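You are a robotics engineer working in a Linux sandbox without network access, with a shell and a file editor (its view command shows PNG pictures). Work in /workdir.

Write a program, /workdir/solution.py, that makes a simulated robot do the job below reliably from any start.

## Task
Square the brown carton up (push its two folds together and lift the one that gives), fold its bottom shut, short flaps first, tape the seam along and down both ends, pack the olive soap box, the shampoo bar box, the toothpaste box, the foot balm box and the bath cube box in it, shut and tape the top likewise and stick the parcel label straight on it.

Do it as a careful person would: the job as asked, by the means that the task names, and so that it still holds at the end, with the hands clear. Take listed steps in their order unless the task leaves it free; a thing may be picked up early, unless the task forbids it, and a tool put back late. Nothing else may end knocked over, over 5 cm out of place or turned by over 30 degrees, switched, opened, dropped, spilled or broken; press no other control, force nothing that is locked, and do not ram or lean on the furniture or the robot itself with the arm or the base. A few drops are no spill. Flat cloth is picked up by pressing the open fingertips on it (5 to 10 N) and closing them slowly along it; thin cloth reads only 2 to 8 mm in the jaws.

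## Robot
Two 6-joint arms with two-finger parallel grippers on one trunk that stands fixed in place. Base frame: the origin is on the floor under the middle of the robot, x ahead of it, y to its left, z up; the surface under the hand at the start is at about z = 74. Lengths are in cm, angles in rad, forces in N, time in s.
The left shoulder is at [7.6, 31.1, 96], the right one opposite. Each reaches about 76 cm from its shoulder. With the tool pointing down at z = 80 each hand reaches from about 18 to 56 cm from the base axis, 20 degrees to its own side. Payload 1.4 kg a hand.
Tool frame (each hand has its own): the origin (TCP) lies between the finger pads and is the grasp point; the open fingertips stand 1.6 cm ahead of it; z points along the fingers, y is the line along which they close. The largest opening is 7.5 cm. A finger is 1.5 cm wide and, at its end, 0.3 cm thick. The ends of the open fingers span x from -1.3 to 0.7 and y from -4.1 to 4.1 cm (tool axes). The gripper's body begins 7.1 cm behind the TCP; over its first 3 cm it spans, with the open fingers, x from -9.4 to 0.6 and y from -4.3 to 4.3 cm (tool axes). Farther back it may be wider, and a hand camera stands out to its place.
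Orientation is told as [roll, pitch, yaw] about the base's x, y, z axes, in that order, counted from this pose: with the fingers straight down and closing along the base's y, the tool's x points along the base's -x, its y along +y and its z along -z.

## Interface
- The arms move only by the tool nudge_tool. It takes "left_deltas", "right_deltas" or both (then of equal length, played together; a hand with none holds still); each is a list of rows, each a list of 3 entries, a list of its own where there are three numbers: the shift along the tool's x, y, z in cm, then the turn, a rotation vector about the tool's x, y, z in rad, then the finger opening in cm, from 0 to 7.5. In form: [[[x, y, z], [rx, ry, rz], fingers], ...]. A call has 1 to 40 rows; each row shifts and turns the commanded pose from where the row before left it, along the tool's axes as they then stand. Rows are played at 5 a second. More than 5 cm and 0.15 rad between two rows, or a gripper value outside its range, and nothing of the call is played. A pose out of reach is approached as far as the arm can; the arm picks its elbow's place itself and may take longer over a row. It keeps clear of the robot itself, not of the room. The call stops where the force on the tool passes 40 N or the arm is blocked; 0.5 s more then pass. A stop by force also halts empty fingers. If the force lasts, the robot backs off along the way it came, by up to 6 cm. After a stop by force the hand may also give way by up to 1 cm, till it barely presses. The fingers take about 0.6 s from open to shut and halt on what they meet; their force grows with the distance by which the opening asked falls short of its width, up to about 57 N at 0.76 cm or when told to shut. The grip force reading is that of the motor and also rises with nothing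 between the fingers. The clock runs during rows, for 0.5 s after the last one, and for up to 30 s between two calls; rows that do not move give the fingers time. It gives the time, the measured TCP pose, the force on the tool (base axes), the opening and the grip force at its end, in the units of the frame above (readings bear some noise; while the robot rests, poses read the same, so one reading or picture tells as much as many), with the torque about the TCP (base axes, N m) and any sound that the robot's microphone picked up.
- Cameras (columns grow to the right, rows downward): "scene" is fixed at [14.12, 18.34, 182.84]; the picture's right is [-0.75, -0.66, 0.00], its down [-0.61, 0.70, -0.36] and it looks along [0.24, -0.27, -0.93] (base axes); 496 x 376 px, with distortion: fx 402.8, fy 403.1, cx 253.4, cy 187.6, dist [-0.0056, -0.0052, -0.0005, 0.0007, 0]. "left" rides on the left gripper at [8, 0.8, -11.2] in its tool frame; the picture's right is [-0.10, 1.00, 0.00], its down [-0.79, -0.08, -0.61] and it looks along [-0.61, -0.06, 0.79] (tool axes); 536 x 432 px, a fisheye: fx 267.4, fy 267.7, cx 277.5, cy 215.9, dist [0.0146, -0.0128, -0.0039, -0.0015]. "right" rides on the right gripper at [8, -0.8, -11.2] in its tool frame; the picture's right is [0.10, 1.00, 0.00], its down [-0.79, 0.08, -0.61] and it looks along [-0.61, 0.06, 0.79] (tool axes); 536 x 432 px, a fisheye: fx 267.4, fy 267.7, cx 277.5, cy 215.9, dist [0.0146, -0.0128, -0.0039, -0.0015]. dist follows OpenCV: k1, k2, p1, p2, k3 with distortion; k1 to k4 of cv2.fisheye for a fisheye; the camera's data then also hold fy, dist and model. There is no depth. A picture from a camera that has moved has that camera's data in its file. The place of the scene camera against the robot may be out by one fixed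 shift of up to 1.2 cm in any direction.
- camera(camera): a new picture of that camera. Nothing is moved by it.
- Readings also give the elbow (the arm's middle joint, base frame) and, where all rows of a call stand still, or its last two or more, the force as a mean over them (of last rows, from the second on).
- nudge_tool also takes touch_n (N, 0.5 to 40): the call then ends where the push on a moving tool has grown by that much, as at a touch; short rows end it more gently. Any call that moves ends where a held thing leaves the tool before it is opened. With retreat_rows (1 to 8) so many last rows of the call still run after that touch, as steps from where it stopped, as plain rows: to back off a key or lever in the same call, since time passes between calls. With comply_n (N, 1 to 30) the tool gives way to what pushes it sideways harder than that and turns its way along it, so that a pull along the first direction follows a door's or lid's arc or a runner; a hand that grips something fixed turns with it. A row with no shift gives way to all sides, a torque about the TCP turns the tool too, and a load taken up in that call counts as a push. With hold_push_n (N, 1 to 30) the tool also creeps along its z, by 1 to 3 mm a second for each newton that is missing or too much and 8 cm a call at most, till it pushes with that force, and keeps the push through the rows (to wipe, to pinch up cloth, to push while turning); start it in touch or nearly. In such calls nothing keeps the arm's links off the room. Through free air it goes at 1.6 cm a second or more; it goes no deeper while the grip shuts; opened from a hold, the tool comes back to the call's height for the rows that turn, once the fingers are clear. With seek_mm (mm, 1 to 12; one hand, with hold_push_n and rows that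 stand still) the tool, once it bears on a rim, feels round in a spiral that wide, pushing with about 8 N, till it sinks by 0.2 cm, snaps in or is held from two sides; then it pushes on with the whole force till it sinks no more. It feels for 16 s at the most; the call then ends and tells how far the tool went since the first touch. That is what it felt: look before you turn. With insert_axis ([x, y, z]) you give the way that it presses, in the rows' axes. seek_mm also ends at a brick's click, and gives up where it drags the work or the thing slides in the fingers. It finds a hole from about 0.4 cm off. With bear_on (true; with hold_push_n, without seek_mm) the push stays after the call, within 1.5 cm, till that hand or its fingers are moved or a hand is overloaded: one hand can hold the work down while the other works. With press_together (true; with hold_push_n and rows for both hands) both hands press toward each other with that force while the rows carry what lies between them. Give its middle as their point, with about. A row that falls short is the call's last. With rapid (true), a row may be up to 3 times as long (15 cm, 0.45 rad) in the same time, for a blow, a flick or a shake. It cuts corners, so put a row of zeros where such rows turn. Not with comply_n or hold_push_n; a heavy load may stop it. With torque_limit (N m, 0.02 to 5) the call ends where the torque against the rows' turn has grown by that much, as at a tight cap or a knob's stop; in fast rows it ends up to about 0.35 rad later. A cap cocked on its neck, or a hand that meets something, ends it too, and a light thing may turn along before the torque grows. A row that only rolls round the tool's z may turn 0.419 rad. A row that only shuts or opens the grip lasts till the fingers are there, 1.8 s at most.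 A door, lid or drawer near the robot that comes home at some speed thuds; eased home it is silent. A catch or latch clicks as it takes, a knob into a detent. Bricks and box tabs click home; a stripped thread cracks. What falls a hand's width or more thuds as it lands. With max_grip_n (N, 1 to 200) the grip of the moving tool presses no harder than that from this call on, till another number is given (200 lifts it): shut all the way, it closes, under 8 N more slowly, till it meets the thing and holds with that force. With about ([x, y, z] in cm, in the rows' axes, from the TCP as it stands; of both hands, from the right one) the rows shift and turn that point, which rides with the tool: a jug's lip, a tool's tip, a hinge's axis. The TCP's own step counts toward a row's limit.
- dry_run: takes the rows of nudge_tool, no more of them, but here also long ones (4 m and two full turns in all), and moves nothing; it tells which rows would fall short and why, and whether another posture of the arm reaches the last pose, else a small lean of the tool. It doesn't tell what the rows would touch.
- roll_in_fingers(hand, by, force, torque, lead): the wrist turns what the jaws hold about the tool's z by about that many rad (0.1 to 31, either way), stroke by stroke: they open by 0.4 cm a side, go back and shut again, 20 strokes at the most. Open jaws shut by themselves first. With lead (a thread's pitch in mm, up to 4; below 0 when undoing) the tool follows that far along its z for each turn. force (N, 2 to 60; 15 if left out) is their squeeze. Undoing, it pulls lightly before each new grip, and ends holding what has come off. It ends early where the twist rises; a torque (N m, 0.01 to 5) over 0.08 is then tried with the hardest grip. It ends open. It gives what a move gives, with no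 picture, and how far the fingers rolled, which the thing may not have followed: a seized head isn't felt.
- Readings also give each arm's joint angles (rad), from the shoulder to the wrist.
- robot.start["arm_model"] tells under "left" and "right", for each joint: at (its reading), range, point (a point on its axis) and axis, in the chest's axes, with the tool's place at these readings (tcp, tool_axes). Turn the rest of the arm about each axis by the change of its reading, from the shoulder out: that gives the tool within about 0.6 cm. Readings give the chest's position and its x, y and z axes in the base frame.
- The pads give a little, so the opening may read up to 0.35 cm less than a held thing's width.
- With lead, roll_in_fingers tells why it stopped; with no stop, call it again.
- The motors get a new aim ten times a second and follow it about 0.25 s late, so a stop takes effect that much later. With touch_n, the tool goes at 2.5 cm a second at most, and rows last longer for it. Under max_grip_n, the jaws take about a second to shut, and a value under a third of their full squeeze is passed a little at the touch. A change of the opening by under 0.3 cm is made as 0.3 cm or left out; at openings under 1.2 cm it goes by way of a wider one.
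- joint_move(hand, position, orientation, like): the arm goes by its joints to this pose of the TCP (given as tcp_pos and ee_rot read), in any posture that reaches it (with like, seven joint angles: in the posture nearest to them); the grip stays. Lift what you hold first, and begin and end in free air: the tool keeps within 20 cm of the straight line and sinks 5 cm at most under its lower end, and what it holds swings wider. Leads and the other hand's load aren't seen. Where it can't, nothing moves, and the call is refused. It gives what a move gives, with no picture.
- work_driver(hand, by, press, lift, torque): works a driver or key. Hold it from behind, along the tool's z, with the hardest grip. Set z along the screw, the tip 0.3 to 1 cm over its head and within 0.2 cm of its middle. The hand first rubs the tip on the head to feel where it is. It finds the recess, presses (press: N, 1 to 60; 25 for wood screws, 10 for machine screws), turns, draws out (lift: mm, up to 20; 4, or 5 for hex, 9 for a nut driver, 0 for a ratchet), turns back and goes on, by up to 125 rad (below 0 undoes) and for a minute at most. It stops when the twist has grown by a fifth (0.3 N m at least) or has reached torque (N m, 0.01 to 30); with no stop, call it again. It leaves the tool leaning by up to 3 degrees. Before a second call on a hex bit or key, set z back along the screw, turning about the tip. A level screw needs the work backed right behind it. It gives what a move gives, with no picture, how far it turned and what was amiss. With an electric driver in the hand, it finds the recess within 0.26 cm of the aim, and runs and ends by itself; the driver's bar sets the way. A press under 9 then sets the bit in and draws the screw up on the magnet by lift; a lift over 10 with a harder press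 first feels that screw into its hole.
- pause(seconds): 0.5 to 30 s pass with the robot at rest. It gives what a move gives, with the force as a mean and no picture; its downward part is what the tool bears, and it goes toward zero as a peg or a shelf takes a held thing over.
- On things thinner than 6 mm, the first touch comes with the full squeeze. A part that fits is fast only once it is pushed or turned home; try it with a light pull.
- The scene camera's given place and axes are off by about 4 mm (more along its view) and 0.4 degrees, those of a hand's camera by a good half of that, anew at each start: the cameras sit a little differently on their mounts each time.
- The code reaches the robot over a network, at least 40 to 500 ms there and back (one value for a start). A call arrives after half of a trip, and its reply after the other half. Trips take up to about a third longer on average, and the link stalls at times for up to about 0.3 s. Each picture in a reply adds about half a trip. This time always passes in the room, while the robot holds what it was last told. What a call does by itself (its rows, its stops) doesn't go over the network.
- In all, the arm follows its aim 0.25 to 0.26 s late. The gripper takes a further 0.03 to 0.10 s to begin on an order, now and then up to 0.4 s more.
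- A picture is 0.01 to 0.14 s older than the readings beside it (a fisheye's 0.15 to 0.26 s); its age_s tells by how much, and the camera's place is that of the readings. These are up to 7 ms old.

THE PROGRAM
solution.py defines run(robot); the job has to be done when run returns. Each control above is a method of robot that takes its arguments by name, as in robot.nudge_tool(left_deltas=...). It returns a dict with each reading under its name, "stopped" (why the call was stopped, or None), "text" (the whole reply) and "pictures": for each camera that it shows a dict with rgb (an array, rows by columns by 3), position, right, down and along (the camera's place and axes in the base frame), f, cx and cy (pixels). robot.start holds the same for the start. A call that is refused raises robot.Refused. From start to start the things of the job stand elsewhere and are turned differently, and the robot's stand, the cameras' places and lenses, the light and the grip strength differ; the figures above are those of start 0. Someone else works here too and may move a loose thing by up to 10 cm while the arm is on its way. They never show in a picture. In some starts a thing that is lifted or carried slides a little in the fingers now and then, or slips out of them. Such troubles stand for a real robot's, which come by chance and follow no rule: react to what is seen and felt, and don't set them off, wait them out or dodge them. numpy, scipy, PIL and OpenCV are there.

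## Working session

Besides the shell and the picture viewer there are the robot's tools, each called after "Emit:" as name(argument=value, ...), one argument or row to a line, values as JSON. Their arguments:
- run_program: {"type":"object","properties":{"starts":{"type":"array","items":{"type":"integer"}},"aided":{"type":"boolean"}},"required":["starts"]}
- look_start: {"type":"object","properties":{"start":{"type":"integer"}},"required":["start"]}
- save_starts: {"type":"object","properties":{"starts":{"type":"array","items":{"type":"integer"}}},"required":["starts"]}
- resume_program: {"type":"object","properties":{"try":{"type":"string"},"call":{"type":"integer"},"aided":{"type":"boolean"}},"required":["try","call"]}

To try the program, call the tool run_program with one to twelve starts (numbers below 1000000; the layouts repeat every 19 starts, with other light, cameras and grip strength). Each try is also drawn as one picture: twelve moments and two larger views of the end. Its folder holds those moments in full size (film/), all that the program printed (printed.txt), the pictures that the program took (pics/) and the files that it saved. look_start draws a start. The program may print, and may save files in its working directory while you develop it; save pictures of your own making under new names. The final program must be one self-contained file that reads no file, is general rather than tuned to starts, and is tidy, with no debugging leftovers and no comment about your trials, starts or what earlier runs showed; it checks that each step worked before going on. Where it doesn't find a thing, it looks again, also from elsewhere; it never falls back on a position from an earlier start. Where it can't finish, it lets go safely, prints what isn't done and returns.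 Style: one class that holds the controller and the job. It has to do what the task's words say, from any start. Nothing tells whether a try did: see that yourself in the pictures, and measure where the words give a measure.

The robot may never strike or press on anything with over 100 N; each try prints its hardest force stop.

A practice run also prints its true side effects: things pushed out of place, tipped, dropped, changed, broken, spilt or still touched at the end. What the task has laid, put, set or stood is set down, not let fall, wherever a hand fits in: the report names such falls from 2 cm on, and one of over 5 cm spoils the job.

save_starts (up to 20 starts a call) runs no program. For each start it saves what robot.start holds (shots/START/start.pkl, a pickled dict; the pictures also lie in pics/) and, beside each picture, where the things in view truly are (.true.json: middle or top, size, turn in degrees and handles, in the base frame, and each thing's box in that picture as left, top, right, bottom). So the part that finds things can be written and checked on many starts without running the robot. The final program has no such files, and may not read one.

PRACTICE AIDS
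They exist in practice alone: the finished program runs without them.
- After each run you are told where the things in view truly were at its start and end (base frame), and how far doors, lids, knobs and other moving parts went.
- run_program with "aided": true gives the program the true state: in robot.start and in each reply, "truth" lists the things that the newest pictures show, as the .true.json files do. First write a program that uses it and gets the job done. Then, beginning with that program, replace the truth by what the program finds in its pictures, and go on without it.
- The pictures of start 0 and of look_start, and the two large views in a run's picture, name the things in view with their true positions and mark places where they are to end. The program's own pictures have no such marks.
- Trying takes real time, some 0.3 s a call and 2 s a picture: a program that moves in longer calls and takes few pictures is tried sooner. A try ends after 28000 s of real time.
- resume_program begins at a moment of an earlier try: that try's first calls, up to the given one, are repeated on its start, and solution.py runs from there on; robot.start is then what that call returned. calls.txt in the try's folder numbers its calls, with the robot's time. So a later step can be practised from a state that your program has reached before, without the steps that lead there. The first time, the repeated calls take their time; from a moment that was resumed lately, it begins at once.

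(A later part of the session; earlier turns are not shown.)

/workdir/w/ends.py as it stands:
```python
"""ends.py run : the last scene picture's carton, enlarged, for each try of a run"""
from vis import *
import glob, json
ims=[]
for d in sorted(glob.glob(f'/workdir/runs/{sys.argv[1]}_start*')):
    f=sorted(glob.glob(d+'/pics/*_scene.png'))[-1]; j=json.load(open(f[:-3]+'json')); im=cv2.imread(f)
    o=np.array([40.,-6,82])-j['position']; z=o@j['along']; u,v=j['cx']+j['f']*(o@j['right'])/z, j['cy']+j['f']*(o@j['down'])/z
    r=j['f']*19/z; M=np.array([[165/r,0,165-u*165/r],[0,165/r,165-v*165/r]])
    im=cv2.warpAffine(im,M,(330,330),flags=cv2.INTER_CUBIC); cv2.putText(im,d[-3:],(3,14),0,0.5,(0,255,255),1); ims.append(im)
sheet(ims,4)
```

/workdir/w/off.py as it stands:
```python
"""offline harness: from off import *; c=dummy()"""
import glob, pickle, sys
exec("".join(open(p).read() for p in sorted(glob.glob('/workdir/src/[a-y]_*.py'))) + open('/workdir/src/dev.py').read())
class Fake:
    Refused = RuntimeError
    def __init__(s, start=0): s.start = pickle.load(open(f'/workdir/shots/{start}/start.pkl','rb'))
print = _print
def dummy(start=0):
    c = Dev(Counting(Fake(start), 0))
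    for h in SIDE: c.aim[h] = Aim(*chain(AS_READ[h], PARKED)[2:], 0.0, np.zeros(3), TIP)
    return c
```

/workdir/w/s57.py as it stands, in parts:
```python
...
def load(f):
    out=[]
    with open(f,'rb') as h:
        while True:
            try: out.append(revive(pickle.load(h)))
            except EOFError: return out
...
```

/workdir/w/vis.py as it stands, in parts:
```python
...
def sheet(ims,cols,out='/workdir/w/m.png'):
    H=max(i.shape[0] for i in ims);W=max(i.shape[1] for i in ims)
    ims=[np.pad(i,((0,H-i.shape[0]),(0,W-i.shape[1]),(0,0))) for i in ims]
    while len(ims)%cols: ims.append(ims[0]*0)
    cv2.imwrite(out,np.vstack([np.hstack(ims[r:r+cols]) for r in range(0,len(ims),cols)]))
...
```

```bash
cd /workdir; w/py ends.py 129 && cp w/m.png w/ends129.png; cat > w/s65.py <<'EOF'
"""contents: the last look into the open carton (left hand's picture before the top is folded), for each try"""
from vis import *
import glob, json
ims=[]
for d in sorted(glob.glob(f'/workdir/runs/{sys.argv[1]}_start*')):
    best=None
    for f in sorted(glob.glob(d+'/pics/*_left.png')):
        j=json.load(open(f[:-3]+'json')); p=np.array(j['position']); a=np.array(j['along'])
        hit=p+a*(77.5-p[2])/a[2] if a[2]<-0.9 else None
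        if hit is not None and p[2]>108 and np.hypot(hit[0]-40,hit[1]+6)<14: best=f
    im=cv2.imread(best); j=json.load(open(best[:-3]+'json')); u,v=int(j['cx']),int(j['cy'])
    im=cv2.resize(im[v-120:v+120,u-120:u+120],(330,330),interpolation=cv2.INTER_CUBIC)
    im=np.uint8(255*(im/255)**0.7); cv2.putText(im,d[-3:]+':'+best.split('/')[-1][:3],(3,14),0,0.5,(0,255,255),1); ims.append(im)
sheet(ims,4)
EOF
w/py s65.py 129 && cp w/m.png w/in129.png; cat > w/s66.py <<'EOF'
from vis import *
import glob
ims=[]
for d in sorted(glob.glob(f'/workdir/runs/{sys.argv[1]}_start*')):
    im=cv2.resize(cv2.imread(sorted(glob.glob(d+'/pics/*_scene.png'))[-1]),(330,250),interpolation=cv2.INTER_AREA); cv2.putText(im,d[-3:],(3,14),0,0.5,(0,255,255),1); ims.append(im)
sheet(ims,4)
EOF
w/py s66.py 129 && cp w/m.png w/table129.png
```

```text
[ WARN:0@0.542] global loadsave.cpp:275 findDecoder imread_(''): can't open/read file: check file path/integrity
Traceback (most recent call last):
  File "/workdir/w/s65.py", line 11, in <module>
    im=cv2.imread(best); j=json.load(open(best[:-3]+'json')); u,v=int(j['cx']),int(j['cy'])
                                          ~~~~^^^^^
TypeError: 'NoneType' object is not subscriptable
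```

```bash
cd /workdir && cat > w/s65.py <<'EOF'
"""contents: the last look into the open carton (left hand's picture before the top is folded), for each try"""
from vis import *
import glob, json
ims=[]
for d in sorted(glob.glob(f'/workdir/runs/{sys.argv[1]}_start*')):
    best=None
    for f in sorted(glob.glob(d+'/pics/*_left.png')):
        j=json.load(open(f[:-3]+'json')); p=np.array(j['position']); a=np.array(j['along'])
        if a[2]<-0.9 and p[2]>105: best=f
    im=cv2.imread(best); j=json.load(open(best[:-3]+'json')); u,v=int(j['cx']),int(j['cy'])
    im=cv2.resize(im[v-120:v+120,u-120:u+120],(330,330),interpolation=cv2.INTER_CUBIC)
    im=np.uint8(255*(im/255)**0.7); cv2.putText(im,d[-3:]+':'+best.split('/')[-1][:3],(3,14),0,0.5,(0,255,255),1); ims.append(im)
sheet(ims,4)
EOF
w/py s65.py 129 && cp w/m.png w/in129.png; ls -la w/ends129.png w/in129.png w/table129.png
```

```text
-rw-r--r-- 1 agent agent 1378271 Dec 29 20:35 w/ends129.png
-rw-r--r-- 1 agent agent 1822581 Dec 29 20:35 w/in129.png
-rw-r--r-- 1 agent agent 1425850 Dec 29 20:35 w/table129.png
```

View /workdir/w/ends129.png

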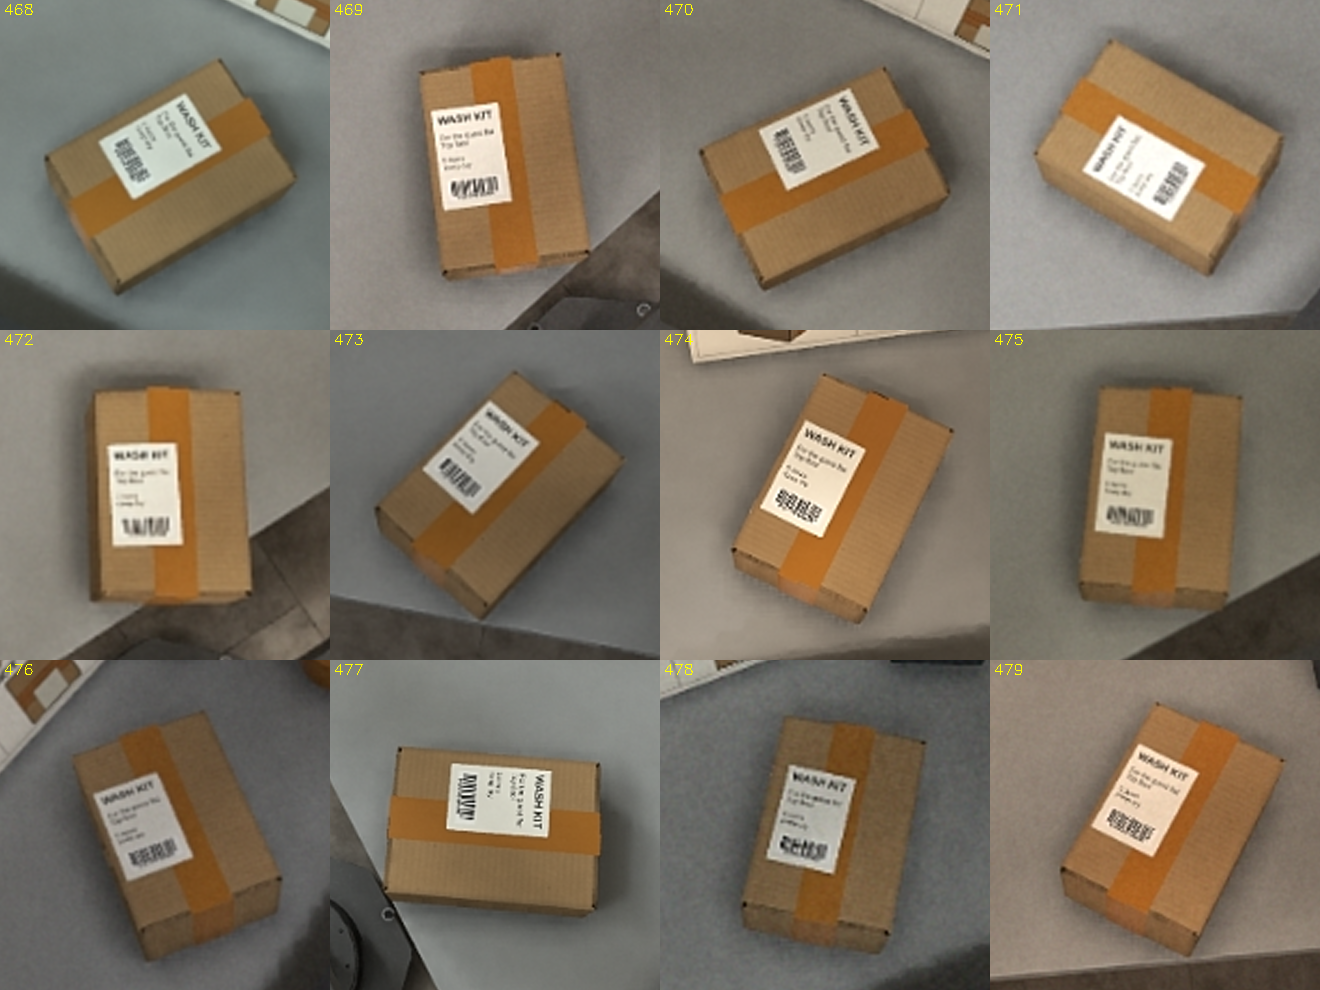

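View /workdir/w/in129.png

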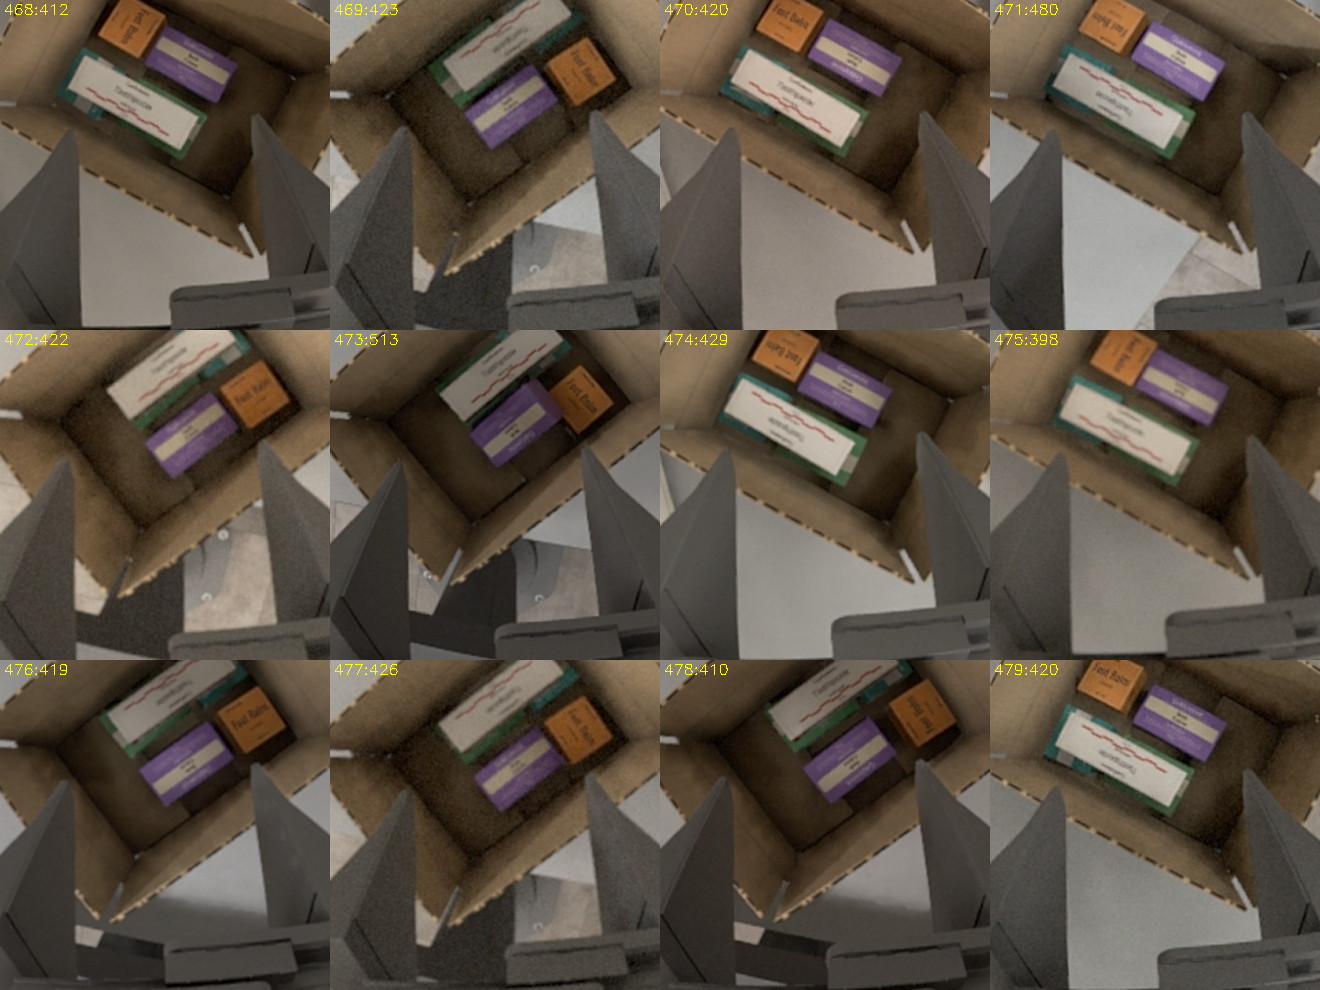

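View /workdir/w/table129.png

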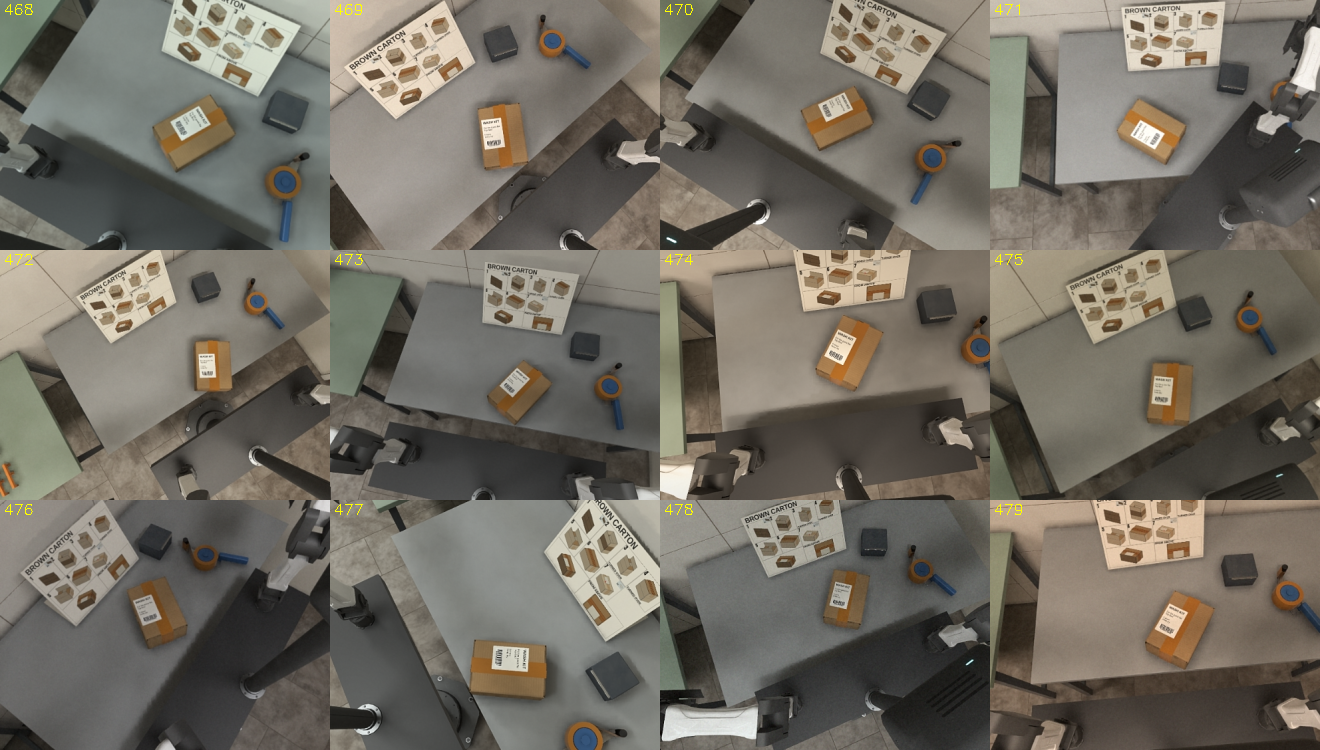

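```bash
cd /workdir && cmp solution.py /tmp/final_129.py && echo "same as the build last run" ; python3 -m py_compile solution.py && echo compiles; python3 w/lint.py; wc -l solution.py; echo "--- classes / entry"; grep -nE '^(class|def) ' solution.py; echo "--- file access, truth, debugging"; grep -nE 'open\(|truth|pickle|imwrite|imread|np\.load|np\.save|DEBUG|TODO' solution.py | head; echo "--- imports"; grep -nE '^(import|from) ' solution.py; ls -dt */ | head
```

```text
same as the build last run
compiles
undefined set()
unused imports set()
unused top ['run']
Trouble unused methods []
   unset attrs set() unread set()
NoWay unused methods []
   unset attrs set() unread set()
CartonPacker unused methods []
   unset attrs set() unread set()
unused in plan 1406 ['hand']
unused in stop 1530 ['hand']
unused in plan 1753 ['hand']
unused in plan 1824 ['hand']
long lines []
classes ['Trouble', 'NoWay', 'CartonPacker']
2808 solution.py
--- classes / entry
77:class Trouble(Exception):
81:class NoWay(Trouble):
85:def unit(v):
90:def turned(axis, degrees):
94:def rotvec(R):
98:def heading(degrees):
102:def bearing(v):
106:def wrapped(degrees, period=360.0):
110:def frame(z, x):
117:def leaning(toward, degrees, x):
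122:def tilted(spin, forward, sideways, ahead=AHEAD):
128:def blended(a, b, t):
132:def graded(values, best=0.0, per=np.inf):
137:def choices(*lists):
146:def fingertip(point, R, gap=None, push=None, at=TIP):
151:def dot(a, b):
155:def inverse_kinematics(arm, p, R):
177:def chain(arm, q):
202:def joint_torques(arm, q, point, force):
207:def hand_balls(gap):
220:def arm_balls(arm, q, tool):
234:def block_distance(block, points):
239:def body_gap(aim, blocks):
246:def side_of(tube, k):
255:def flap_of(tube, k, bent=None, end=1):
264:def panels(tube):
272:def corners(blocks):
277:def on_table(tube, lift=0.0):
281:def tumbled(tube):
287:def part_shut(tube):
294:def outline(blocks, step=2.0):
314:def developed(picture, balls):
331:def through_lens(lens, local):
344:def project(view, points):
348:def sight_lines(view, pixels):
358:def at_height(view, pixels, z):
363:def sampled(image, pixels, outside=0.0):
367:def likeness(view, colour):
388:def first_hits(blocks, eye, lines):
401:def in_sight(view, points, screens=()):
412:def visible_edges(view, blocks, colours, screens):
438:def placed(blocks, owners, places):
446:def fit_edges(model, colours, mean, spread, screens=(), folds=0.5, rounds=5):
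484:def level_block(x, y, z, size, yaw=0.0):
488:def moved(blocks, x, y, yaw, z=0.0):
493:def stances(name):
501:def rolled(blocks, roll):
509:def looks_of(name, size=None):
529:def bulk_of(name, size=None):
540:def onto(view, points, z):
545:def from_above(view, image, z, middle, reach, screens):
554:def search(view, parts, middle, reach, yaws, screens, askew=180):
587:def table_outline(view, known, yaw):
600:def shadow_of(view, blocks):
608:def card_evidence(view, others):
618:def match_carton(view, evidence, tube, reach):
629:class CartonPacker:
2807:def run(robot):
--- file access, truth, debugging
--- imports
2:import contextlib
3:import functools
4:import itertools
5:import re
6:from collections import namedtuple
8:import cv2
9:import numpy as np
10:from scipy import ndimage
11:from scipy.optimize import least_squares
12:from scipy.spatial.transform import Rotation
__pycache__/
w/
runs/
src/
shots/
pics/
start0/
```

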